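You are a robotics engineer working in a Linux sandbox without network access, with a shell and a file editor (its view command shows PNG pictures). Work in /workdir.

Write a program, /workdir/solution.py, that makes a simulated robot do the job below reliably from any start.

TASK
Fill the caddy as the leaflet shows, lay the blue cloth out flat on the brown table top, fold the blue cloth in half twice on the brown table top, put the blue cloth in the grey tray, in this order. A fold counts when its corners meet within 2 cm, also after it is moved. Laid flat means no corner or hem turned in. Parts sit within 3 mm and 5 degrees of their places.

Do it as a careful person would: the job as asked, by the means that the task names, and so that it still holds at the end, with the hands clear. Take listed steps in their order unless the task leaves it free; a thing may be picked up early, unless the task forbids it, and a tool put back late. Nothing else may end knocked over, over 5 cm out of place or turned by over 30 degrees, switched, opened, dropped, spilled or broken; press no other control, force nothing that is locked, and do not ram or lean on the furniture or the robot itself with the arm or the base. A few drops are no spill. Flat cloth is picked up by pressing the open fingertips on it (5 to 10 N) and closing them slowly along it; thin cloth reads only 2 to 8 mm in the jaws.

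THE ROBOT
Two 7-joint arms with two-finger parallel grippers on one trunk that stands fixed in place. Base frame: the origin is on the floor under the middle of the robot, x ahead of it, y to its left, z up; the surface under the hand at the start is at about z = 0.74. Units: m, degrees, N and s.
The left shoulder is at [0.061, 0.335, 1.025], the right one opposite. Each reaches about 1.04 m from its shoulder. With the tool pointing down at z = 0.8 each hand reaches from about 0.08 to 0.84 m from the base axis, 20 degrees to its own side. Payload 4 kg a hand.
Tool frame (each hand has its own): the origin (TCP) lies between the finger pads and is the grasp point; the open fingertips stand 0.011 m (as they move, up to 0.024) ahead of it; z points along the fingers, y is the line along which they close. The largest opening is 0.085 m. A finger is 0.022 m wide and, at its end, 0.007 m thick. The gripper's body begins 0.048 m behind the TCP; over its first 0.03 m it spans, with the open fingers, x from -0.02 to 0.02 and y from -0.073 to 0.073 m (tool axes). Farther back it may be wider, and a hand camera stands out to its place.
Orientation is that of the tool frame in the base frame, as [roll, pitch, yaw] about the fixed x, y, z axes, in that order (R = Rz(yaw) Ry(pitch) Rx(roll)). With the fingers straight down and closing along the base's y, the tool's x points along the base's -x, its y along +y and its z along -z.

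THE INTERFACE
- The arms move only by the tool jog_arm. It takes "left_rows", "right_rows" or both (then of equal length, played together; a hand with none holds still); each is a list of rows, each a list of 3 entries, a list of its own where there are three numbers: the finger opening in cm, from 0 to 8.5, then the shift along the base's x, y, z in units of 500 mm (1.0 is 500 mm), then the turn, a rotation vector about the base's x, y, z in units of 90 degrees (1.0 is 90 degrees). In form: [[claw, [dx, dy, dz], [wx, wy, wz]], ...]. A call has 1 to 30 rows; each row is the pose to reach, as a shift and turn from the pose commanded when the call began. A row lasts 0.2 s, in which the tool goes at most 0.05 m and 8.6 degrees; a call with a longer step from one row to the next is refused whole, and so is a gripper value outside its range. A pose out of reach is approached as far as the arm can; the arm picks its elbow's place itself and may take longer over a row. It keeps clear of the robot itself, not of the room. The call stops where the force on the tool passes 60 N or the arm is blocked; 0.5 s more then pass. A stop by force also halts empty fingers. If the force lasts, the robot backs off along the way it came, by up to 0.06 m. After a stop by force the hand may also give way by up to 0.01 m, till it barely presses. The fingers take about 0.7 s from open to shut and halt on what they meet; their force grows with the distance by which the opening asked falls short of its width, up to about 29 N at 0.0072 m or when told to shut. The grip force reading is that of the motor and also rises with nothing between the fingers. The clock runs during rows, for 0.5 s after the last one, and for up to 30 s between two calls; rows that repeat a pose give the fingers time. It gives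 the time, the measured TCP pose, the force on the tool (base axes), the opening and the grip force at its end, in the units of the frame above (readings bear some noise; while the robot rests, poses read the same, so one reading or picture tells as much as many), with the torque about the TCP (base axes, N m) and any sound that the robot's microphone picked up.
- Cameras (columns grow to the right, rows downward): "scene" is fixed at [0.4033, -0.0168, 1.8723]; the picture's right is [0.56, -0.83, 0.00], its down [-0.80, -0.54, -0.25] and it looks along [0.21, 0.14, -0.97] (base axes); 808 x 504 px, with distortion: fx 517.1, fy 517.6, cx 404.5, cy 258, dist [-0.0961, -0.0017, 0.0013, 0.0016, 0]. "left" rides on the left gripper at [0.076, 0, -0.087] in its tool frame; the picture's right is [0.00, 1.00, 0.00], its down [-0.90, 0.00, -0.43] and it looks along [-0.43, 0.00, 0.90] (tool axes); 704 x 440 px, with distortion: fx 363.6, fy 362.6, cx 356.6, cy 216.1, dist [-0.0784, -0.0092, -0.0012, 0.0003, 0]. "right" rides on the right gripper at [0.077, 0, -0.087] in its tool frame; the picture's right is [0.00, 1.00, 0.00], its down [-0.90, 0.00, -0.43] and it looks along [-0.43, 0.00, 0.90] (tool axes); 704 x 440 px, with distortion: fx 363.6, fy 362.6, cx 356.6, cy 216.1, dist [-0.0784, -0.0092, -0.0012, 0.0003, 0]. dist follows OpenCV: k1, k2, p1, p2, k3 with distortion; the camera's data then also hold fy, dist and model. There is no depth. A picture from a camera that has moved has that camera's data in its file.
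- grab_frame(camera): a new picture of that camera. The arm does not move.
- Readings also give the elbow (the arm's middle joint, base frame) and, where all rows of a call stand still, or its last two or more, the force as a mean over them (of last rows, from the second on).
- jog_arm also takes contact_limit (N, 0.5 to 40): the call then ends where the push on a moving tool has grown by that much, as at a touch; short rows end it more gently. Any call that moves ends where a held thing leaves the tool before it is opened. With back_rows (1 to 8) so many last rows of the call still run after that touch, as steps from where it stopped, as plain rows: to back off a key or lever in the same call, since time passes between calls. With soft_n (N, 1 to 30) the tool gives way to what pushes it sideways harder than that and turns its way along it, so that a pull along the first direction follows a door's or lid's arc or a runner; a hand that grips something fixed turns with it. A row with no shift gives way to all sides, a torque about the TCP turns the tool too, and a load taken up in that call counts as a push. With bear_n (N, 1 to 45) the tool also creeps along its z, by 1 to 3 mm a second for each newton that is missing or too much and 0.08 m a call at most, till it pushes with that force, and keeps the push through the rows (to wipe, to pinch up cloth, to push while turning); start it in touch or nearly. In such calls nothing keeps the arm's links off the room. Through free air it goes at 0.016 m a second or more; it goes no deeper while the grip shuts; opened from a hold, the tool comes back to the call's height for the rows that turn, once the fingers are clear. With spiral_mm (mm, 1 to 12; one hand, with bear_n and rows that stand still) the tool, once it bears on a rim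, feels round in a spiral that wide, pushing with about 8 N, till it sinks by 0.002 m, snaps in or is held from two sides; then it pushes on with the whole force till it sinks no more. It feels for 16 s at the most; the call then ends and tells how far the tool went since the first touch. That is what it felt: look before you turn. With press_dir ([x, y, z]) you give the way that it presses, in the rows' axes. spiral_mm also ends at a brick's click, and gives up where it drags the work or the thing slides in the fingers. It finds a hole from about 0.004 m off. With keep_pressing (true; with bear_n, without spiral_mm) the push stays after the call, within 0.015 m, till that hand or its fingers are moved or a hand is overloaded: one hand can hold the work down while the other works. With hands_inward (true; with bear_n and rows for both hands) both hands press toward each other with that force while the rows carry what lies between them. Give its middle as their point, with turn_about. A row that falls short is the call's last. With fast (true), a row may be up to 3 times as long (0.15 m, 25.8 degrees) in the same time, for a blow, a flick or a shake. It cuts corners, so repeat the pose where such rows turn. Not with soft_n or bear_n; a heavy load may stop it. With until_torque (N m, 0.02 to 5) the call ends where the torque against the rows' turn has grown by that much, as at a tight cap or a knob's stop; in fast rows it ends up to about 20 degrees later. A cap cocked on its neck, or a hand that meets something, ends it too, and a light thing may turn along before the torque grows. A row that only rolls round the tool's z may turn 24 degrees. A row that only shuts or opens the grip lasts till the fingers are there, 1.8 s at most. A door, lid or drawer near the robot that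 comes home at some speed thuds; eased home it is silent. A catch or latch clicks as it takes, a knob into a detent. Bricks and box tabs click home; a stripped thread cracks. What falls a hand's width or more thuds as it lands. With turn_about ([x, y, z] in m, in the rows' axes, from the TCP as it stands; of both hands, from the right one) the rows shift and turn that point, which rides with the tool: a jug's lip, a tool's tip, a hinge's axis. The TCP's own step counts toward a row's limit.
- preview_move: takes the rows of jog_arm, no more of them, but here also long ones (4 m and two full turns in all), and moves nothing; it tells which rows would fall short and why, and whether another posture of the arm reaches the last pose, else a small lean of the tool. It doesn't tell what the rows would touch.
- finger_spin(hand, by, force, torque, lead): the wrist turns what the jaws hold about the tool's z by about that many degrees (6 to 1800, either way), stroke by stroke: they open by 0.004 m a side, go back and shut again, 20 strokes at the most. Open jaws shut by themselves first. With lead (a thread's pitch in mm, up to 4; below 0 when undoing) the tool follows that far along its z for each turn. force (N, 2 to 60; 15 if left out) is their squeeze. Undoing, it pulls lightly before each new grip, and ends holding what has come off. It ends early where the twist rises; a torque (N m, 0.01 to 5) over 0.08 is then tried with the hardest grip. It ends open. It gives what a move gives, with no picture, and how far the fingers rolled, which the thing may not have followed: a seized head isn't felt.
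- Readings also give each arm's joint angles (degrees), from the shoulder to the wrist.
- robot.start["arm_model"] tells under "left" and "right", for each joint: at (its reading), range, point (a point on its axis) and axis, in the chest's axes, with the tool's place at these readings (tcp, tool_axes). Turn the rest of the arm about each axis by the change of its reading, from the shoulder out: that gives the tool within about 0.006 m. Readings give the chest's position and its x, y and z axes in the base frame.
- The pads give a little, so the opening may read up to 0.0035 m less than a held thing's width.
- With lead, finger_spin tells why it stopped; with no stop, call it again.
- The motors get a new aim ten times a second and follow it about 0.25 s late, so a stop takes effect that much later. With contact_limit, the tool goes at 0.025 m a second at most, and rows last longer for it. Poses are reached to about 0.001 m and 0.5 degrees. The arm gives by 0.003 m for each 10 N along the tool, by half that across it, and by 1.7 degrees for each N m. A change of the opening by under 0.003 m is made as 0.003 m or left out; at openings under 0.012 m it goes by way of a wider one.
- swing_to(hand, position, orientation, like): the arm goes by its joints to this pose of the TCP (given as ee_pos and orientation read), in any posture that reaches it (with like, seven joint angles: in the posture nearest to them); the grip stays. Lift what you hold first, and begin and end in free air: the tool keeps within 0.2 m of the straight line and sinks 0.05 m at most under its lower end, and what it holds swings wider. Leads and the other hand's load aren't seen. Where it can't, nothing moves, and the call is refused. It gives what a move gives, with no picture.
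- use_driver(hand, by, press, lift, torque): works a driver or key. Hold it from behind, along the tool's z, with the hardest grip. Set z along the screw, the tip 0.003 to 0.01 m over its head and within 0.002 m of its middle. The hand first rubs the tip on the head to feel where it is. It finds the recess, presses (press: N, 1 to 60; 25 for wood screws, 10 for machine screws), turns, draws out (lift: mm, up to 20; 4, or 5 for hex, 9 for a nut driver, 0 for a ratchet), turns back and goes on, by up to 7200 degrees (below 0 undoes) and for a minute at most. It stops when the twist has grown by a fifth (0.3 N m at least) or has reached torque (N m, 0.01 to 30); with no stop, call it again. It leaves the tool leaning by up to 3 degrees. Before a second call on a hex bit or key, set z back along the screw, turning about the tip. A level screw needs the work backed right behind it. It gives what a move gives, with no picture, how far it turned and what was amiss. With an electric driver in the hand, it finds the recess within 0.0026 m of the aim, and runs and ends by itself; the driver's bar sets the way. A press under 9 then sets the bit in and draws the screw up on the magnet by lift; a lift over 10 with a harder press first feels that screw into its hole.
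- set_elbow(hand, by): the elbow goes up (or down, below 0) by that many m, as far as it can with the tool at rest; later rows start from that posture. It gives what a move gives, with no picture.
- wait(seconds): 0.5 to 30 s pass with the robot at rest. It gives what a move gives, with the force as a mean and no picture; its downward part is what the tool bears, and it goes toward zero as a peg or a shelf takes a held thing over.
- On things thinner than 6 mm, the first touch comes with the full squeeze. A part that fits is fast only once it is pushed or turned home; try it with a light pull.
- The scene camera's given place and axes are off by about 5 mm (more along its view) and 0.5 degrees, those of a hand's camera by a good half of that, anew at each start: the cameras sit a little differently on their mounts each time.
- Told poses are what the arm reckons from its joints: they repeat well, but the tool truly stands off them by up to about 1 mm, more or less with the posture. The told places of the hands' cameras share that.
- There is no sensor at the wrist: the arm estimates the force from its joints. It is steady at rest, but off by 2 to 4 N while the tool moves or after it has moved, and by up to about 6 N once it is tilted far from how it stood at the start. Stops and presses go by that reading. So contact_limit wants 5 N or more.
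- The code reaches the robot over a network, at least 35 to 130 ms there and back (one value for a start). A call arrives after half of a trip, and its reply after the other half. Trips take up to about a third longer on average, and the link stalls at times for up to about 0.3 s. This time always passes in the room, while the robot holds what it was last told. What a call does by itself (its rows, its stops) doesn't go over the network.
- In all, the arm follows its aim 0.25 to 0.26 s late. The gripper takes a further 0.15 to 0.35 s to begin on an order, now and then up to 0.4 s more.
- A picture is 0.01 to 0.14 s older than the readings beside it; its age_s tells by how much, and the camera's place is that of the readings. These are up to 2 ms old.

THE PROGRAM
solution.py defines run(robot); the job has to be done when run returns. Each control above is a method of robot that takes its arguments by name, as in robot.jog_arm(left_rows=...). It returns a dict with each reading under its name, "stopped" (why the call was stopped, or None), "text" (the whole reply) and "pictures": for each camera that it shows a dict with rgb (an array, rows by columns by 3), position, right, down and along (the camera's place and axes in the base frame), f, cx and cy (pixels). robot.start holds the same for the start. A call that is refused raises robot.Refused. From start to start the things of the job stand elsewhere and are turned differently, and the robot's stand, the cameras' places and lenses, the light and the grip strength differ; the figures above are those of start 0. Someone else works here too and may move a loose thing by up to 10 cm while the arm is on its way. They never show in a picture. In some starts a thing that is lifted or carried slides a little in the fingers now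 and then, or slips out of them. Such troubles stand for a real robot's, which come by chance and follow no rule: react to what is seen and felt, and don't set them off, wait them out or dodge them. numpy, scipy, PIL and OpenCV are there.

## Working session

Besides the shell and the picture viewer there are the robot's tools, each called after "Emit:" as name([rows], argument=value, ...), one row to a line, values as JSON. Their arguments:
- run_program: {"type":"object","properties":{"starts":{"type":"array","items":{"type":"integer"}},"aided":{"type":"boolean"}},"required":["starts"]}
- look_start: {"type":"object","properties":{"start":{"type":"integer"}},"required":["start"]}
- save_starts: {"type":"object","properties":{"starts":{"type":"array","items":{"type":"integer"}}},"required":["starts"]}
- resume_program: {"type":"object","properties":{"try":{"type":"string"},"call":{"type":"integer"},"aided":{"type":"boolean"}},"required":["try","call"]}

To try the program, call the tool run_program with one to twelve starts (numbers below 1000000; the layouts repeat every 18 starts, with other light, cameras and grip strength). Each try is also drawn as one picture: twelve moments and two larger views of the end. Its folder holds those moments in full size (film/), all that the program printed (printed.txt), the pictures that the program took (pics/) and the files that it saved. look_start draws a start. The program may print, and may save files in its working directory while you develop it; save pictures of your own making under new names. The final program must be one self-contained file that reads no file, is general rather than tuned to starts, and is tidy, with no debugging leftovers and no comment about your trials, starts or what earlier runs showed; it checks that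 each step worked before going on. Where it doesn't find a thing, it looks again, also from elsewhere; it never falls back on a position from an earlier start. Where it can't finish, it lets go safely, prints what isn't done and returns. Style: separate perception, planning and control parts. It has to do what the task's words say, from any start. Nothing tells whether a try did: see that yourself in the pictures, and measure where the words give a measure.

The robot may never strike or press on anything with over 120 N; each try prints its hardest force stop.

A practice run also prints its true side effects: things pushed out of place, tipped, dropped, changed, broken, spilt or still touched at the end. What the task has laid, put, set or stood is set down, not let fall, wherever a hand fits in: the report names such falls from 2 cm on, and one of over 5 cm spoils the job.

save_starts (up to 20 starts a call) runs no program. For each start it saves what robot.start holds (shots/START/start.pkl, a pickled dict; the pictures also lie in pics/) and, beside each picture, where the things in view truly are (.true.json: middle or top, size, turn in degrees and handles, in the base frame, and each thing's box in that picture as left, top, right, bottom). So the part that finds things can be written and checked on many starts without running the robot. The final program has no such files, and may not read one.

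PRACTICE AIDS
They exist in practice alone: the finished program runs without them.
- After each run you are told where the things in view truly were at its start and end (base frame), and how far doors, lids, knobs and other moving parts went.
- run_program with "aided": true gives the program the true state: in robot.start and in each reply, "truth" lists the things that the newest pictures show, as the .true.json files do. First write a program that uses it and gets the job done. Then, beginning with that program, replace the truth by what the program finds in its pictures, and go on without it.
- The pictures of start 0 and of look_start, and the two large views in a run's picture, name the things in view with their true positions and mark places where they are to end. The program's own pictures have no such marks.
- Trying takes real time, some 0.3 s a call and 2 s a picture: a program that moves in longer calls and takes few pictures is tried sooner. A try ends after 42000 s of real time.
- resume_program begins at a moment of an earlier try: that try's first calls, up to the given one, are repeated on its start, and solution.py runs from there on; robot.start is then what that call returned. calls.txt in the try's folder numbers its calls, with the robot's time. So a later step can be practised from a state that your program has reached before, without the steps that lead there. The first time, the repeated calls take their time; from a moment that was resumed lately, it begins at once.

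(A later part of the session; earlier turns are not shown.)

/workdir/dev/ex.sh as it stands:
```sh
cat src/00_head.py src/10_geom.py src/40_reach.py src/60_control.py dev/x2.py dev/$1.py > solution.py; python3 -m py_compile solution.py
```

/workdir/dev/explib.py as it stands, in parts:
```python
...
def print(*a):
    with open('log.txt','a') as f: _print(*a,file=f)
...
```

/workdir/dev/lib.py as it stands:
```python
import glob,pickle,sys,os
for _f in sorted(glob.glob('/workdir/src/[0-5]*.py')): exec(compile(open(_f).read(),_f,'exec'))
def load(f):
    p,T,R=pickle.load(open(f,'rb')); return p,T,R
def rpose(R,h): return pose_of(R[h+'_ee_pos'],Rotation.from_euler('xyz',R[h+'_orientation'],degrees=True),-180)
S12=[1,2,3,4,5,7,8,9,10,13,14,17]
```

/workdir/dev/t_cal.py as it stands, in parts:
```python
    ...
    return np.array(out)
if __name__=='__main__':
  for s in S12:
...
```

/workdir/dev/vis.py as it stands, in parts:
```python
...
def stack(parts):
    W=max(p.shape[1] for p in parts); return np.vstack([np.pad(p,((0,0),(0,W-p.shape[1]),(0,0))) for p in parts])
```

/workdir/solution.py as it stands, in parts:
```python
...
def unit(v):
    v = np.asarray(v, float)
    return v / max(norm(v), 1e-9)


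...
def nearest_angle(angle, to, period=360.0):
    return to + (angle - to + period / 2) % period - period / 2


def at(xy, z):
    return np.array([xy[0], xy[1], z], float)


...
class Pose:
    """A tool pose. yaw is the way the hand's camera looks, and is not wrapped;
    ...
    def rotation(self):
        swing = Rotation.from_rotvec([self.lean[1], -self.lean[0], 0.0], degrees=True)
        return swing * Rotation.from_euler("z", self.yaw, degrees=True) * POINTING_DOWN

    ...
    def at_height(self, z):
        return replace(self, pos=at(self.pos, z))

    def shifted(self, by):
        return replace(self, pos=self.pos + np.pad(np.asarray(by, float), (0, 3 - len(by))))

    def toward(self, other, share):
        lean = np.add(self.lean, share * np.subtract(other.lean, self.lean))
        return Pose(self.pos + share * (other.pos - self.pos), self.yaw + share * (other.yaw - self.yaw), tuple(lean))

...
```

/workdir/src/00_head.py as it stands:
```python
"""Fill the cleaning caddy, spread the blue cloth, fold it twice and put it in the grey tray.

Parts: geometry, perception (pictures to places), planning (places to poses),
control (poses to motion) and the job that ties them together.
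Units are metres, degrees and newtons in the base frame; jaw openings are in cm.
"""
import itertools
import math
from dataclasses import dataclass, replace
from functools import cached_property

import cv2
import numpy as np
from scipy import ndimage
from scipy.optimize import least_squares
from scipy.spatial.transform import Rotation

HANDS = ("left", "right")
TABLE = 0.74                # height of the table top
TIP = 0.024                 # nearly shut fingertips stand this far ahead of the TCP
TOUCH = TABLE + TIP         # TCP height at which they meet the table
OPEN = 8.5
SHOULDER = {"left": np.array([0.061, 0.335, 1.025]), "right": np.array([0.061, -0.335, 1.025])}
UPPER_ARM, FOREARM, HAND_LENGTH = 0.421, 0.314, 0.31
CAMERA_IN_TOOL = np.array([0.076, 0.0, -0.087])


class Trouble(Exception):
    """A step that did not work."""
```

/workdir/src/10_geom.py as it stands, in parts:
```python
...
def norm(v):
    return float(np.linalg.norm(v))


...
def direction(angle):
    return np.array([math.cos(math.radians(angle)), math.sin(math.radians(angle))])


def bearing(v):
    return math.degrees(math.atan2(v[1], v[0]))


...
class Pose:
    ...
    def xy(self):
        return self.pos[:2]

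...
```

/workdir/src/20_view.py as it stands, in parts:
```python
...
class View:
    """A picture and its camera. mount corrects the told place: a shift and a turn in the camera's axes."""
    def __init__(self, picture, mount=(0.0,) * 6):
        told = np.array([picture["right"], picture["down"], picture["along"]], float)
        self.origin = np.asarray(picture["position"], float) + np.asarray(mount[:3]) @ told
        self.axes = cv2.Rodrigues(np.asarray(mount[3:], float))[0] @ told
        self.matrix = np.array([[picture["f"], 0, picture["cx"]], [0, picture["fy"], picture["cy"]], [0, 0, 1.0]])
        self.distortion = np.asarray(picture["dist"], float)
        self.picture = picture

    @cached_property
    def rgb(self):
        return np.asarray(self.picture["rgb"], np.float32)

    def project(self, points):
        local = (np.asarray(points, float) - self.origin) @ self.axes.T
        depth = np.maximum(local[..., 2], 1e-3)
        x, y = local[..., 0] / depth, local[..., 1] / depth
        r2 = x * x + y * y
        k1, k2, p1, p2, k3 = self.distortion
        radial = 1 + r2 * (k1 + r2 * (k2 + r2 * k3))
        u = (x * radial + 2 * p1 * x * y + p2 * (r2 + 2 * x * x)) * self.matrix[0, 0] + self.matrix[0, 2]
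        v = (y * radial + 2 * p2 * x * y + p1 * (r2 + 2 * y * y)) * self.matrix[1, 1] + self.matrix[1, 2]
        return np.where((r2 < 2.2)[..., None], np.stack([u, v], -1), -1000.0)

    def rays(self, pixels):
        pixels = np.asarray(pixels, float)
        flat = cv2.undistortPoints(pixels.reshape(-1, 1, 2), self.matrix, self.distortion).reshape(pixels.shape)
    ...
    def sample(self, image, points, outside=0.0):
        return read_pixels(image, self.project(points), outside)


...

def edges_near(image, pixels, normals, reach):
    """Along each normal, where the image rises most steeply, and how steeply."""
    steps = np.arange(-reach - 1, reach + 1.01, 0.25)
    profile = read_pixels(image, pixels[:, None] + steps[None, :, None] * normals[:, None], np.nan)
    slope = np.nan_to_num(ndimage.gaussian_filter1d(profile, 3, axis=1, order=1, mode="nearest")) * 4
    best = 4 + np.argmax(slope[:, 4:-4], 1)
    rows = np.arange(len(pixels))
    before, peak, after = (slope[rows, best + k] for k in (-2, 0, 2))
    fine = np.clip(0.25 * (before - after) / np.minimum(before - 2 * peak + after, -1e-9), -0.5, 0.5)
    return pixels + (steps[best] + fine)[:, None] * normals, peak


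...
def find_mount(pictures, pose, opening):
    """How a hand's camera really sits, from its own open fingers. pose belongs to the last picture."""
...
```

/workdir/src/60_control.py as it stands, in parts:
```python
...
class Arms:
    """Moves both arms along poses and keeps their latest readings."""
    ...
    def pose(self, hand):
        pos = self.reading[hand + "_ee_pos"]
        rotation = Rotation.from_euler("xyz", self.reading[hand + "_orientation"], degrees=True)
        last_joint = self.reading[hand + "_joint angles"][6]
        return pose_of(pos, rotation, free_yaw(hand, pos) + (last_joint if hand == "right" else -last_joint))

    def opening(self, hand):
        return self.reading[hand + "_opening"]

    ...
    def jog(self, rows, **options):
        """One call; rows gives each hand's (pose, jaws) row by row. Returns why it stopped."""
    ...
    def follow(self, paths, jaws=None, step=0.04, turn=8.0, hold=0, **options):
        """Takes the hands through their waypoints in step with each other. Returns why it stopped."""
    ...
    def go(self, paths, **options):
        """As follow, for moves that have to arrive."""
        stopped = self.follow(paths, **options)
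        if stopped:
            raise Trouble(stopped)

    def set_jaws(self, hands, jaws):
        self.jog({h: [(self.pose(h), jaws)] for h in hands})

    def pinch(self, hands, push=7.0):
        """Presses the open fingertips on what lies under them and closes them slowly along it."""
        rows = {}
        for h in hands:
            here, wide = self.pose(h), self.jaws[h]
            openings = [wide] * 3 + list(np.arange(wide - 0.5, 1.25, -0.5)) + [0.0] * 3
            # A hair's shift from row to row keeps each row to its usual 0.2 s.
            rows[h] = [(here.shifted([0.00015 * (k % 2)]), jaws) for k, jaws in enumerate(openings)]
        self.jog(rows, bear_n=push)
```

```bash
cd /workdir
cat > src/26_cloth.py <<'E'
# ---------------------------------------------------------------- perception: the cloth

def blueness(view):
    red, blue = (cv2.GaussianBlur(view.rgb[..., k], (0, 0), 0.7) for k in (0, 2))
    return (blue - red) / (blue + red + 24)


def cloth_pixels(view):
    """1 on cloth, its grey sheen included."""
    tint = blueness(view)
    blue = (tint > 0.24) & (view.rgb[..., 1] > 1.15 * view.rgb[..., 0])
    blue = ndimage.binary_opening(blue, iterations=1)
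    blue = ndimage.binary_dilation(blue, iterations=5, mask=tint > 0.05)
    return ndimage.binary_fill_holes(blue).astype(np.float32)


@dataclass(frozen=True, eq=False)
class Tip:
    """A point of the cloth's outline, the way into the cloth from it, and the angle there."""
    xy: np.ndarray
    inward: np.ndarray
    angle: float


class Cloth:
    """The cloth's outline from above, counter-clockwise in steps of a millimetre."""

    def __init__(self, outline, whole):
        self.outline, self.whole = outline, whole
        moments = cv2.moments(outline.astype(np.float32) * 1000)
        self.area = abs(moments["m00"]) / 1e6
        self.middle = np.array([moments["m10"], moments["m01"]]) / moments["m00"] / 1000

    def wedges(self, span):
        ahead, behind = (np.roll(self.outline, k, 0) - self.outline for k in (-span, span))
        first = np.arctan2(ahead[:, 1], ahead[:, 0])
        angle = (np.arctan2(behind[:, 1], behind[:, 0]) - first) % (2 * np.pi)
        return np.degrees(angle), np.degrees(first + angle / 2)

    @cached_property
    def tips(self):
        (near, _), (wide, inward) = self.wedges(12), self.wedges(28)
        angle = (near + wide) / 2
        sharpest = (angle == ndimage.minimum_filter1d(angle, 31, mode="wrap")) & (angle < 148)
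        return [Tip(self.outline[i], direction(inward[i]), angle[i]) for i in np.flatnonzero(sharpest)]

    @cached_property
    def box(self):
        """The corners of the smallest rectangle round it, counter-clockwise."""
        corners = cv2.boxPoints(cv2.minAreaRect(self.outline.astype(np.float32) * 1000)).astype(float) / 1000
        return np.array(sorted(corners, key=lambda c: bearing(c - self.middle)))


def find_cloth(views, near, reach=0.27):
    """The cloth round this place, as far as all views agree on it at some height."""
    grid = Grid(np.subtract(near, reach), np.add(near, reach), 0.001)
    images = [np.where(view.gripper, np.nan, cloth_pixels(view)) for view in views]
    covered = np.zeros(grid.shape, bool)
    for z in TABLE + np.array([0.002, 0.007, 0.012, 0.018, 0.025, 0.033]):
        seen = np.array([view.sample(image, grid.level(z), np.nan) for view, image in zip(views, images)])
        if z < TABLE + 0.005:
            unseen = np.isnan(seen).all(0)
            covered |= (seen >= 0.5).any(0) & ~(seen < 0.5).any(0)
        else:
            covered |= (seen >= 0.5).all(0)
    covered = largest_patch(covered)
    if covered.sum() * grid.pitch ** 2 < 0.004:
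        return None
    whole = not (ndimage.binary_dilation(covered, iterations=3) & ~ndimage.binary_erosion(~unseen)).any()
    return Cloth(grid.outline(covered), whole)


E
python3 - <<'E'
s=open('src/20_view.py').read()
s=s.replace('''    def project(self, points):''','''    @cached_property
    def gripper(self):
        """The pixels that the hand's own wide open fingers may cover."""
        finger = np.array([(0.3, 0.11), (0.46, 0.11), (0.72, 0.38), (1.1, 0.4), (1.1, 0.7), (0.41, 0.7), (0.28, 0.32)])
        mask = np.zeros(self.rgb.shape[:2], np.uint8)
        for side in (-1, 1):
            cv2.fillPoly(mask, [np.int32(finger * [side, 1] * self.matrix[0, 0] + self.matrix[:2, 2])], 1)
        return mask > 0

    def project(self, points):''')
s=s.replace('''def edges_near(''','''class Grid:
    """A level raster whose rows run along x and whose columns run along y."""

    def __init__(self, low, high, pitch):
        self.low, self.pitch = np.array(low, float), pitch
        self.xy = np.stack(np.meshgrid(*(np.arange(a, b, pitch) for a, b in zip(low, high)), indexing="ij"), -1)
        self.shape = self.xy.shape[:2]

    def level(self, z):
        return np.dstack([self.xy, np.full(self.shape, z)])

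    def outline(self, mask):
        """The mask's outer edge, counter-clockwise in steps of one pitch."""
        contour = max(cv2.findContours(mask.astype(np.uint8), cv2.RETR_EXTERNAL, cv2.CHAIN_APPROX_NONE)[0], key=len)
        ring = ndimage.gaussian_filter1d(contour[:, 0, ::-1].astype(float), 1.2, axis=0, mode="wrap")
        if cv2.contourArea(ring.astype(np.float32), oriented=True) < 0:
            ring = ring[::-1]
        ring = np.vstack([ring, ring[:1]])
        length = np.r_[0, np.cumsum(np.linalg.norm(np.diff(ring, axis=0), axis=1))]
        even = np.column_stack([np.interp(np.arange(length[-1]), length, ring[:, k]) for k in (0, 1)])
        return self.low + even * self.pitch


def largest_patch(mask):
    labels, count = ndimage.label(mask)
    return labels == 1 + np.argmax(np.bincount(labels.ravel())[1:]) if count else mask


def edges_near(''')
open('src/20_view.py','w').write(s)
E
ls runs/005_start1/*.pkl runs/006_start17/*.pkl | xargs -n1 basename | tr '\n' ' '; cat dev/e6.py | head -50
```

```text
a0.pkl a1.pkl a2.pkl a3.pkl a4.pkl a0.pkl a1.pkl b0.pkl b1.pkl b2.pkl b3.pkl def run(robot):
    x=X(robot); x.snap('scene','s0'); t=x.T['cloth tray']; c=np.array(t['top'][:2]); a=(t['yaw']+45)%90-45
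    u=np.array([np.cos(np.radians(a)),np.sin(np.radians(a))]); p=c-0.105*u
    x.path(left=[([0.42,0.3,0.95],-180,3.5),([0.42,0.3,0.95],-180,3.5)],right=[([*p,0.85],-270+a,3),([*p,0.773],-270+a,3)]); x.snap('right','t0')
    x.rows('right',[0]); x.say('rim',['right']); x.snap('right','t1')
    x.move(right=([0.66,-0.17,0.773],-270,0),step=0.025); x.say('slid',['right']); x.rows('right',[3])
    x.move(right=([0.66,-0.17,0.86],None,3)); x.snap('scene','s1'); print(x.T['cloth tray'])
    C=x.corners()[:,:2]
    pa=C[2]+[0.014,0.0125]; pb=np.array([C[1][0]-0.03,-0.07+0.002])
    x.path(left=[([0.35,0.1,0.95],-60,3.5),([*pa,0.85],-20,3.5),([*pa,0.8],0,3.5)],right=[([*pb,0.9],-220,3.5),([*pb,0.85],-180,3.5),([*pb,0.8],-180,3.5)])
    x.move(left=([*pa,0.766],0,3.5),right=([*pb,0.766],-180,3.5)); x.say('down')
    for k,gs in enumerate(([3.5]*4,[3,2.5,2,2],[1.6,1.2,1.2],[0.6,0,0,0])):
        x.last=robot.jog_arm(**{h+'_rows':[[float(g),[0.0003*(i%2),0,0],[0,0,0]] for i,g in enumerate(gs)] for h in('left','right')},bear_n=7); x.upd()
        x.snap('left',f'l{k}'); x.snap('right',f'r{k}'); x.say(f'c{k}')
    x.path(left=[([*pa,0.775],0,0),([pa[0],pa[1]-0.08,0.775],0,0),([pa[0],pa[1]-0.08,0.768],0,0)],right=[([*pb,0.775],-180,0),([pb[0],pb[1]-0.08,0.775],-180,0),([pb[0],pb[1]-0.08,0.768],-180,0)],step=0.02); x.say('dragged')
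    x.rows(['left','right'],[3.5]); x.snap('left','l4'); x.snap('right','r4')
    x.move(left=([pa[0],pa[1]-0.08,0.86],None,None),right=([pb[0],pb[1]-0.08,0.86],None,None))
    x.move(left=([0.42,0.25,0.95],-90,3.5),right=campose([0.44,0.0,1.18])); x.snap('right','a0'); x.say('end')
```

```bash
cd /workdir; cat > src/40_reach.py <<'E'
# ---------------------------------------------------------------- planning: reach and clearance

# Balls (tool frame, radius) that wrap the knuckles, the camera, the gripper's body and the wrist.
HAND_BALLS = np.array([[0, -0.04, -0.04, 0.022], [0, 0.04, -0.04, 0.022], [0.08, -0.028, -0.1, 0.024],
                       [0.08, 0.028, -0.1, 0.024], [0, 0, -0.1, 0.046], [0, 0, -0.2, 0.048], [0, 0, -0.3, 0.052]])


def free_yaw(hand, xy):
    """The yaw at which the last wrist joint stands in the middle of its range."""
    return bearing(np.asarray(xy)[:2] - SHOULDER[hand][:2]) - 180.0


def reach_margin(hand, pose):
    """Roughly how far (m) the pose lies inside what the arm can do with its elbow up and ahead."""
    along = pose.rotation.apply([0, 0, 1.0])
    wrist = pose.pos - HAND_LENGTH * along - SHOULDER[hand]
    span = norm(wrist)
    if not 0.26 < span < 0.71:
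        return min(span - 0.26, 0.71 - span)
    out = wrist / span
    up = unit(np.array([0, 0, 1.0]) - out[2] * out)
    ahead = (UPPER_ARM ** 2 - FOREARM ** 2 + span ** 2) / (2 * span)
    elbow = ahead * out + math.sqrt(UPPER_ARM ** 2 - ahead ** 2) * up
    bend = math.degrees(math.acos(np.clip(unit(wrist - elbow) @ along, -1, 1)))
    return min(span - 0.26, 0.71 - span, (112 - bend) * 0.003, elbow[:2] @ unit(wrist[:2]) - 0.09)


def within_reach(hand, pose):
    """The pose, leant away from the shoulder or toward it as far as the arm needs."""
    outward = unit(pose.xy - SHOULDER[hand][:2])
    best = (-math.inf, pose)
    for extra in sorted(range(-24, 42), key=abs):
        leant = replace(pose, lean=tuple(np.add(pose.lean, extra * outward)))
        margin = reach_margin(hand, leant)
        if margin > 0:
            return leant
        best = max(best, (margin, leant), key=lambda option: option[0])
    return best[1]


def tool_pose(hand, pos, yaw, period=360.0):
    """Fingers down at pos, with the yaw nearest to the one asked that the wrist can take."""
    middle = free_yaw(hand, pos)
    yaw = np.clip(nearest_angle(yaw, middle, period), middle - WRIST_TURN, middle + WRIST_TURN)
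    return within_reach(hand, Pose(np.array(pos, float), float(yaw)))


def hand_balls(pose):
    return pose.pos + pose.rotation.apply(HAND_BALLS[:, :3]), HAND_BALLS[:, 3]


def gap_between_hands(one, other):
    (a, radii), (b, _) = hand_balls(one), hand_balls(other)
    return float((np.linalg.norm(a[:, None] - b, axis=2) - radii[:, None] - radii).min())


def gap_to_posts(pose, jaws, posts):
    """How near the hand comes to upright posts (x, y, radius, top)."""
    if not len(posts):
        return math.inf
    posts = np.asarray(posts, float)
    fingers = np.array([[0, side * (jaws / 200 + 0.005), z] for side in (-1, 1) for z in (0.01, -0.015)])
    knuckles = np.array([[0, side * (jaws / 200 + 0.012), -0.04] for side in (-1, 1)])
    centres = pose.pos + pose.rotation.apply(np.vstack([fingers, knuckles, HAND_BALLS[:, :3]]))
    radii = np.r_[[0.012] * 4, [0.02] * 2, HAND_BALLS[:, 3]]
    beside = np.linalg.norm(centres[:, None, :2] - posts[:, :2], axis=2) - posts[:, 2]
    above = np.maximum(centres[:, 2:] - posts[:, 3], 0)
    return float((np.hypot(np.maximum(beside, 0), above) - radii[:, None]).min())


E
cat > src/46_plan_cloth.py <<'E'
# ---------------------------------------------------------------- planning: the cloth

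SIDE = {"left": 1.0, "right": -1.0}
HANG = TABLE + CLOTH + 0.015        # TCP height at which the cloth hangs free from two corners


@dataclass(frozen=True)
class WorkArea:
    """The bare stretch of table on which the cloth is worked."""
    near: float
    right: float
    left: float

    def middle_y(self, width):
        low, high = self.right + width / 2 + 0.045, self.left - width / 2 - 0.12
        return float(np.clip(0.0, low, high)) if low < high else (2 * low + high) / 3


@dataclass(frozen=True)
class Hold:
    """Both hands on the cloth: where they pinch, how they are then turned from the line between
    them, and on which side of that line (1 or -1, seen along x once it runs along y) its edge lies."""
    pinches: dict
    twists: dict
    outward: float
    cost: float


def pair_poses(hold, middle, width, z, line=90.0):
    """The hands on either side of middle; line is the bearing from the right hand to the left."""
    return {h: tool_pose(h, at(middle + SIDE[h] * width / 2 * direction(line), z), line + hold.twists[h]) for h in HANDS}


def pinch_spot(tip, inset):
    """Far enough in from the tip that there is cloth under both fingers."""
    narrow = 0.026 / math.tan(math.radians(min(tip.angle, 90) / 2)) - 0.011
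    return tip.xy + tip.inward * float(np.clip(narrow, inset, max(inset, 0.034)))


def plan_hold(tips, cloth_middle, posts, inset=0.019):
    """The best way to take these two tips, one in each hand, or None."""
    holds = []
    for (left, right), flips in itertools.product(itertools.permutations(tips), itertools.product((0, 180), repeat=2)):
        line = nearest_angle(bearing(left.xy - right.xy), 90)
        if abs(line - 90) > 115:
            continue
        outward = 1.0 if (left.xy - cloth_middle) @ direction(line - 90) > 0 else -1.0
        pinches, twists, cost = {}, {}, abs(line - 90) / 180
        for hand, tip, flip in zip(HANDS, (left, right), flips):
            yaw = bearing(tip.inward) + flip
            pinches[hand] = tool_pose(hand, at(pinch_spot(tip, inset), TOUCH), yaw)
            twists[hand] = bearing([-outward, -SIDE[hand]]) + flip - 90
            laid = tool_pose(hand, at(cloth_middle * [1, 0] + [0, SIDE[hand] * 0.12 - 0.05], TOUCH), 90 + twists[hand])
            askew = abs(nearest_angle(pinches[hand].yaw - yaw, 0))
            wrung = abs(laid.yaw - (pinches[hand].yaw + 90 - line)) + abs(nearest_angle(laid.yaw - 90 - twists[hand], 0))
            cost += askew / 30 + (wrung / 100) ** 2 + flip / 1800
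        if gap_between_hands(*pinches.values()) > 0.012 and all(gap_to_posts(p, 4, posts) > 0.006 for p in pinches.values()):
            holds.append(Hold(pinches, twists, outward, cost))
    return min(holds, key=lambda hold: hold.cost, default=None)


def plan_spreading(cloth, posts, let_go, tried):
    """The hold most likely to have two neighbouring corners. let_go is where the hands last left
    the cloth: what hung lowest from them is more likely a corner. tried are pinches that failed."""
    options = []
    for pair in itertools.combinations(cloth.tips, 2):
        apart = norm(pair[0].xy - pair[1].xy)
        if not 0.11 < apart < CLOTH + 0.02:
            continue
        cost = 4 * (CLOTH - apart)
        for tip in pair:
            cost += max(0.0, tip.angle - 92) / 25 + max(0.0, tip.angle - 60) / 150
            cost += 0.5 * any(norm(tip.xy - xy) < 0.05 for xy in let_go)
            cost += 0.6 * sum(norm(tip.xy - xy) < 0.045 for xy in tried)
        hold = plan_hold(pair, cloth.middle, posts)
        if hold:
            options.append((cost + 0.4 * hold.cost, hold))
    return min(options, key=lambda option: option[0], default=(0, None))[1]


def carrying_path(hold, start, middle, width, z, line=90.0):
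    """From the hands' poses straight up, then across and round with the cloth hanging between them."""
    span = start["left"].xy - start["right"].xy
    first_middle, first_line = start["right"].xy + span / 2, nearest_angle(bearing(span), line)
    end = pair_poses(hold, middle, width, z, line)
    path = {h: [] for h in HANDS}
    for share, height in ((0, 0.45), (0.05, 0.8), (0.3, 1), (0.55, 1), (0.8, 1), (1, 1)):
        centre = first_middle + share * (middle - first_middle)
        half = (norm(span) - 0.006 + share * (width - norm(span) + 0.006)) / 2
        for h in HANDS:
            xy = centre + SIDE[h] * half * direction(first_line + share * (line - first_line))
            yaw = start[h].yaw + share * (end[h].yaw - start[h].yaw)
            path[h].append(within_reach(h, Pose(at(xy, TOUCH + height * (z - TOUCH)), yaw)))
    return path


def paths_through(hold, stations, width, line=90.0):
    """Both hands' waypoints for a list of (middle, z)."""
    poses = [pair_poses(hold, middle, width, z, line) for middle, z in stations]
    return {h: [p[h] for p in poses] for h in HANDS}


def laying_stations(end, way, length):
    """Down and along, so that a cloth of this length trails out flat behind the hands."""
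    top = TABLE + length
    return [(end - way * back, z) for back, z in
            ((length + 0.045, top + 0.015), (length + 0.005, top - 0.015), (0.04, TOUCH + 0.028), (0, TOUCH + 0.01))]


def cloth_view_poses(xy):
    return {h: tool_pose(h, at([xy[0], xy[1] + SIDE[h] * 0.13], 1.06), -90 * SIDE[h]) for h in HANDS}


E
python3 - <<'E'
s=open('src/00_head.py').read()
s=s.replace("CAMERA_IN_TOOL","WRIST_TURN = 148.0          # how far the last joint is turned either way\nCLOTH = 0.285               # the cloth's side\nCAMERA_IN_TOOL")
open('src/00_head.py','w').write(s)
s=open('src/60_control.py').read()
a=s.index("    def pinch(")
s=s[:a]+'''    def travel(self, goals, jaws=None, over=0.0):
        """A quick move through free air, first up to the height over."""
        paths = {}
        for h, goal in goals.items():
            here = self.pose(h)
            z = max(over, min(here.pos[2], goal.pos[2]))
            rise = replace(here, pos=at(here.xy, max(z, here.pos[2])))
            arrive = replace(goal, pos=at(goal.xy, max(z, goal.pos[2])))
            paths[h] = [rise, within_reach(h, replace(rise.toward(arrive, 0.5), lean=(0, 0))), arrive, goal]
        self.go(paths, jaws=jaws, step=0.08, turn=20, fast=True, hold=1)

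    def bear(self, openings, push):
        """Presses the fingertips down while each hand goes through its openings."""
        # A hair's shift from row to row keeps the rows from waiting for the fingers.
        rows = {h: [(self.pose(h).shifted([0.00015 * (k % 2)]), jaws) for k, jaws in enumerate(steps)]
                for h, steps in openings.items()}
        self.jog(rows, bear_n=push)

    def pinch(self, poses, jaws, push=8.0):
        """From just above, presses the open fingertips on the cloth and closes them along it."""
        self.follow({h: [pose.at_height(TOUCH + 0.003)] for h, pose in poses.items()}, step=0.015)
        self.bear({h: [self.jaws[h], self.jaws[h], self.jaws[h] * 0.55, 0.0] for h in poses}, push)
        self.go({h: [self.pose(h).shifted([0, 0, 0.015])] for h in poses})

    def unpinch(self, hands, jaws=4.0, push=6.0):
        """Sets the pinched cloth down and smooths the pinch out by opening the fingers on it."""
        self.follow({h: [self.pose(h).at_height(TOUCH + 0.003)] for h in hands}, step=0.012)
        self.bear({h: [0.0, 0.0, 0.0, jaws / 2, jaws] for h in hands}, push)
        self.go({h: [self.pose(h).shifted([0, 0, 0.05])] for h in hands}, step=0.025)


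class Eyes:
    """Takes pictures with the hands' cameras."""

    def __init__(self, robot):
        self.robot = robot
        self.mounts = {h: np.zeros(6) for h in HANDS}

    def picture(self, hand):
        return self.robot.grab_frame(camera=hand)["pictures"][hand]

    def look(self, hand):
        return View(self.picture(hand), self.mounts[hand])


'''
open('src/60_control.py','w').write(s)
E
cat > src/86_cloth_job.py <<'E'
# ---------------------------------------------------------------- the job: the cloth

class ClothWork:
    def __init__(self, arms, eyes, area, posts, whereabouts):
        self.arms, self.eyes, self.area, self.posts = arms, eyes, area, posts
        self.whereabouts = np.asarray(whereabouts, float)

    def look(self):
        for _ in range(3):
            self.arms.travel(cloth_view_poses(self.whereabouts), OPEN, over=0.9)
            cloth = find_cloth([self.eyes.look(h) for h in HANDS], self.whereabouts)
            if cloth is None:
                raise Trouble("the cloth is not in sight")
            self.whereabouts = cloth.middle
            if cloth.whole:
                break
        return cloth

    def held(self):
        return [h for h in HANDS if self.arms.opening(h) > 0.0011]

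    def spacing(self):
        return norm(self.arms.pose("left").xy - self.arms.pose("right").xy)

    def take(self, hold, jaws=3.8):
        self.arms.travel({h: p.at_height(0.815) for h, p in hold.pinches.items()}, jaws, over=0.89)
        self.arms.pinch(hold.pinches, jaws)
        return self.held()

    def stretch(self, most=0.41):
        """Draws the hands apart till the cloth between them is taut. Returns their spacing, eased."""
        here = {h: self.arms.pose(h) for h in HANDS}
        line, room = unit(here["left"].xy - here["right"].xy), most - self.spacing()
        self.arms.follow({h: [p.shifted(SIDE[h] * room / 2 * line)] for h, p in here.items()}, step=0.01, contact_limit=5)
        return self.spacing() - 0.012

    def spread_once(self, hold):
        way = np.array([hold.outward, 0.0])
        end_x = self.area.near + CLOTH / 2 + hold.outward * (CLOTH / 2 - 0.015)
        hang = laying_stations(np.array([end_x, self.area.middle_y(CLOTH)]), way, CLOTH)[0]
        start = {h: self.arms.pose(h) for h in HANDS}
        self.arms.go(carrying_path(hold, start, hang[0], max(0.17, self.spacing() - 0.015), hang[1]), step=0.04)
        width = self.stretch()
        end = np.array([end_x, self.area.middle_y(width + 0.03)])
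        self.arms.go(paths_through(hold, laying_stations(end, way, CLOTH), width), step=0.03)
        self.arms.unpinch(HANDS)
        self.whereabouts = end - way * CLOTH / 2
        return [self.arms.pose(h).xy for h in HANDS]


E
cat > dev/hook.py <<'E'

# ================= dev hooks
import pickle, time
def log(*a):
    with open('log.txt','a') as f: print(*a,file=f)
class Spy:
    def __init__(s,robot):
        s.r=robot; s.start=robot.start; s.Refused=robot.Refused; s.T={}; s.n=0; s.t0=time.time(); s.last=robot.start; s.upd(robot.start); s.k=0
    def upd(s,r):
        for t in r.get('truth',[]): s.T[t['name']]=t
    def __getattr__(s,name):
        def call(**kw):
            r=getattr(s.r,name)(**kw); s.n+=1; s.upd(r)
            if 'left_ee_pos' in r: s.last=r
            if name=='grab_frame':
                import sys; f=sys._getframe(1); names=[]
                while f and len(names)<4:
                    if f.f_code.co_name not in('picture','<listcomp>','<dictcomp>'): names.append(f.f_code.co_name)
                    f=f.f_back
                cam=kw['camera']; s.k+=1; tag=names[1] if names[0]=='look' and len(names)>1 else names[0]
                pickle.dump((r['pictures'][cam],dict(s.T),{k:v for k,v in s.last.items() if k not in('pictures','truth')}),open(f'p{s.n:03d}{cam[0]}_{tag}.pkl','wb'))
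            elif r.get('stopped'): log('  STOP',s.n,str(r['stopped'])[:110])
            return r
        return call
    def say(s,tag,hs=HANDS,cloth=True):
        L=s.last; t=s.T.get('blue cloth')
        log(tag,f"#{s.n} t{L['t']:.0f} rt{time.time()-s.t0:.0f}",*[f"|{h[0]} {(np.array(L[h+'_ee_pos'])*1000).round().astype(int).tolist()} F{np.round(L[h+'_force']).astype(int).tolist()} o{L[h+'_opening']*1000:.1f}".replace(', ',',') for h in hs],
            *([str((np.array(t['own_corners'])*1000-[0,0,740]).round().astype(int).tolist()).replace(' ',''),t.get('lies_open')] if t and cloth else []))
def trace(cls,name,hs=HANDS,cloth=True):
    f=getattr(cls,name)
    def g(self,*a,**k):
        try: r=f(self,*a,**k)
        except Trouble as e: SPY.say(name+' TROUBLE '+str(e),hs,cloth); raise
        SPY.say(name+(' -> '+str(np.round(r,3)) if isinstance(r,(float,bool,np.bool_)) else ''),hs,cloth); return r
    setattr(cls,name,g)
def dev_survey(arms,eyes):
    pics={h:[] for h in HANDS}
    for y in(0.5,0.3,0.12):
        arms.travel({h:tool_pose(h,[0.53,SIDE[h]*y,1.07],-90*SIDE[h]) for h in HANDS},OPEN)
        for h in HANDS: pics[h].append(eyes.picture(h))
    for h in HANDS:
        m=find_mount(pics[h],arms.pose(h),arms.opening(h)); log('mount',h,None if m is None else (m*1000).round(1))
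        if m is not None: eyes.mounts[h]=m
def dev_park(arms):
    T=SPY.T; t=T['cloth tray']; c=np.array(t['top'][:2]); a=(t['yaw']+45)%90-45; tb=T['brown table top']['top']
    near=max(tb[0]-0.395+0.02,0.33); p=tool_pose('right',at(c-0.105*direction(a),0.773),-270+a)
    arms.travel(dict(left=tool_pose('left',[0.45,0.35,1.0],-120),right=p.at_height(0.82)),3.0,over=0.9); arms.go(dict(right=[p]))
    arms.set_jaws(['right'],0); q=tool_pose('right',[near+0.345,tb[1]-0.02,0.773],-270); arms.go(dict(right=[q]),step=0.03); arms.set_jaws(['right'],3); arms.go(dict(right=[q.at_height(0.86)]))
    cd=T['cleaning caddy']; posts=[[*(np.array(cd['centre'][:2])+k*direction(cd['yaw'])),0.035,0.80] for k in(-.075,-.025,.025,.075)]
    low=min(p[1] for p in posts)-0.035
    posts+=[[*T[n]['centre'][:2],0.02,T[n]['foot_top_z'][1]] for n in('screen cleaner','dusting brush','swab tube','putty tub') if n in T]
    return WorkArea(near,tb[1]-0.17,min(low,tb[1]+0.4)),posts
E
cat > dev/f1.py <<'E'
for n in('take','stretch','spread_once'): trace(ClothWork,n)
def run(robot):
    global SPY; SPY=robot=Spy(robot); arms=Arms(robot); eyes=Eyes(robot)
    dev_survey(arms,eyes); area,posts=dev_park(arms); log(area)
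    w=ClothWork(arms,eyes,area,posts,SPY.T['blue cloth']['centre'][:2]); let_go=[]; tried=[]; passes=0
    for i in range(7):
        c=w.look(); SPY.say(f'LOOK area {c.area/CLOTH**2:.2f}',[])
        if passes==3: break
        hold=plan_spreading(c,posts,let_go,tried)
        if hold is None: log('no hold'); break
        got=w.take(hold)
        if len(got)<2:
            tried+=[hold.pinches[h].xy for h in HANDS if h not in got]; arms.unpinch(HANDS); continue
        let_go=w.spread_once(hold); tried=[]; passes+=1
E
cat > dev/mk.sh <<'E'
cat src/*.py dev/hook.py dev/$1.py > solution.py; python3 -m py_compile solution.py
E
sh dev/mk.sh f1; cat > dev/t4.py <<'E'
exec(open('/workdir/dev/lib.py').read()); import time
for s in S12:
    p,T,R=load(f'runs/004_start{s}/cloth.pkl'); t0=time.time()
    c=find_cloth([View(p)],T['blue cloth']['centre'][:2]); t1=time.time(); h=plan_spreading(c,[],[],[])
    C=np.array(T['blue cloth']['own_corners'])[:,:2]
    print(s,round(c.area/CLOTH**2,2),c.whole,[(int(t.angle),int(np.argmin(np.linalg.norm(C-t.xy,axis=1))),int(1e3*np.min(np.linalg.norm(C-t.xy,axis=1)))) for t in c.tips if t.angle<115],[(p.xy.round(2).tolist(),int(p.yaw)) for p in h.pinches.values()],h.outward,round(h.cost,1),round(t1-t0,1),round(time.time()-t1,1))
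E
python3 dev/t4.py
```

```text
1 0.34 True [(104, 2, 35), (72, 0, 0)] [([0.41, 0.12], -195), ([0.53, -0.03], -277)] -1.0 0.4 0.1 0.0
2 0.23 True [(92, 2, 19), (103, 2, 1), (113, 3, 46), (96, 3, 3), (68, 0, 1)] [([0.43, 0.07], -189), ([0.55, -0.04], -269)] -1.0 0.4 0.1 0.0
3 0.24 True [(114, 1, 27), (87, 2, 2)] [([0.48, 0.08], -220), ([0.59, -0.07], -213)] -1.0 0.8 0.1 0.0
4 0.32 False [(95, 2, 34), (114, 2, 2), (78, 0, 1)] [([0.62, 0.18], -102), ([0.46, 0.12], -197)] -1.0 0.7 0.1 0.0
5 0.29 True [(109, 2, 66), (97, 2, 3), (102, 2, 51), (105, 3, 42), (80, 0, 4)] [([0.43, 0.07], -175), ([0.6, 0.01], -208)] -1.0 0.7 0.1 0.0
7 0.25 True [(67, 0, 1), (88, 2, 1), (97, 3, 54)] [([0.44, -0.01], -197), ([0.56, -0.14], -250)] -1.0 0.4 0.1 0.0
8 0.29 False [(67, 0, 5), (98, 2, 27), (112, 2, 2), (110, 3, 24)] [([0.54, 0.13], -193), ([0.64, 0.0], -280)] -1.0 0.3 0.1 0.0
9 0.28 True [(108, 2, 35), (105, 3, 66), (73, 0, 8)] [([0.52, -0.04], -187), ([0.64, -0.16], -280)] -1.0 0.4 0.1 0.0
10 0.22 True [(88, 1, 27), (110, 2, 14), (111, 3, 49), (71, 0, 1)] [([0.5, 0.15], -195), ([0.61, 0.02], -268)] -1.0 0.3 0.1 0.0
13 0.35 False [(91, 2, 44), (105, 3, 5), (79, 0, 6)] [([0.46, 0.13], -200), ([0.55, -0.02], -156)] -1.0 0.6 0.1 0.0
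14 0.26 True [(104, 2, 39), (91, 3, 55), (69, 0, 4)] [([0.4, 0.13], -176), ([0.5, 0.0], -290)] -1.0 0.7 0.1 0.0
17 0.27 False [(97, 2, 15), (107, 3, 70), (109, 3, 35), (65, 0, 4)] [([0.46, 0.15], -187), ([0.54, 0.02], -289)] -1.0 0.3 0.1 0.0
```

```bash
cd /workdir; cat > dev/passes.py <<'E'
# montage of the looks of runs: passes.py out run_dirs...
exec(open('/workdir/dev/lib.py').read()); sys.path.insert(0,'dev'); import vis,re
def mounts(d):
    M={h:np.zeros(6) for h in HANDS}
    for l in open(d+'/log.txt'):
        m=re.match(r'mount (\w+) \[(.*)\]',l)
        if m: M[m[1]]=np.array(m[2].split(),float)/1000
    return M
def looks(d,pat='look'):
    fs=sorted(glob.glob(d+'/p*.pkl')); out=[]
    for a,b in zip(fs,fs[1:]):
        na,nb=(int(os.path.basename(f)[1:4]) for f in(a,b))
        if nb==na+1 and os.path.basename(a)[4]=='l' and os.path.basename(b)[4]=='r' and 'survey' not in a and 'look' in a: out.append((a,b))
    return out
def cell(d,a,b,half=0.2,res=0.002,which=0):
    M=mounts(d); pa,_,_=load(a); pb,T,_=load(b); V=[View(pa,M['left']),View(pb,M['right'])]; t=T['blue cloth']; c0=np.array(t['centre'][:2])
    g=Grid(c0-half,c0+half,res); im=np.ascontiguousarray(V[which].sample(V[which].rgb,g.level(0.745))[::-1,::-1,::-1].astype(np.uint8))
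    px=lambda q:(int((c0[1]+half-q[1])/res),int((c0[0]+half-q[0])/res))
    c=find_cloth(V,c0)
    if c is not None:
        for q in c.outline[::6]: cv2.circle(im,px(q),0,(255,255,255),-1)
        for k in c.tips:
            if k.angle<118: cv2.putText(im,str(int(k.angle)),tuple(np.add(px(k.xy-0.018*k.inward),(-8,3))),0,0.3,(0,255,0),1)
    for k,q in enumerate(t['own_corners']): cv2.putText(im,str(k),tuple(np.add(px(q),(-3,4))),0,0.38,(0,0,255),1)
    cv2.putText(im,f"{d.split('start')[-1]}#{os.path.basename(a)[1:4]} {t['lies_open']}",(2,10),0,0.38,(0,255,255),1)
    return im
if __name__=='__main__':
    rows=[[cell(d,a,b) for a,b in looks(d)] for d in sys.argv[2:]]; n=max(map(len,rows)); Z=np.zeros((200,200,3),np.uint8)
    cv2.imwrite(sys.argv[1],vis.grid([c for r in rows for c in r+[Z]*(n-len(r))],n))
E
```

```text
(no output)
```

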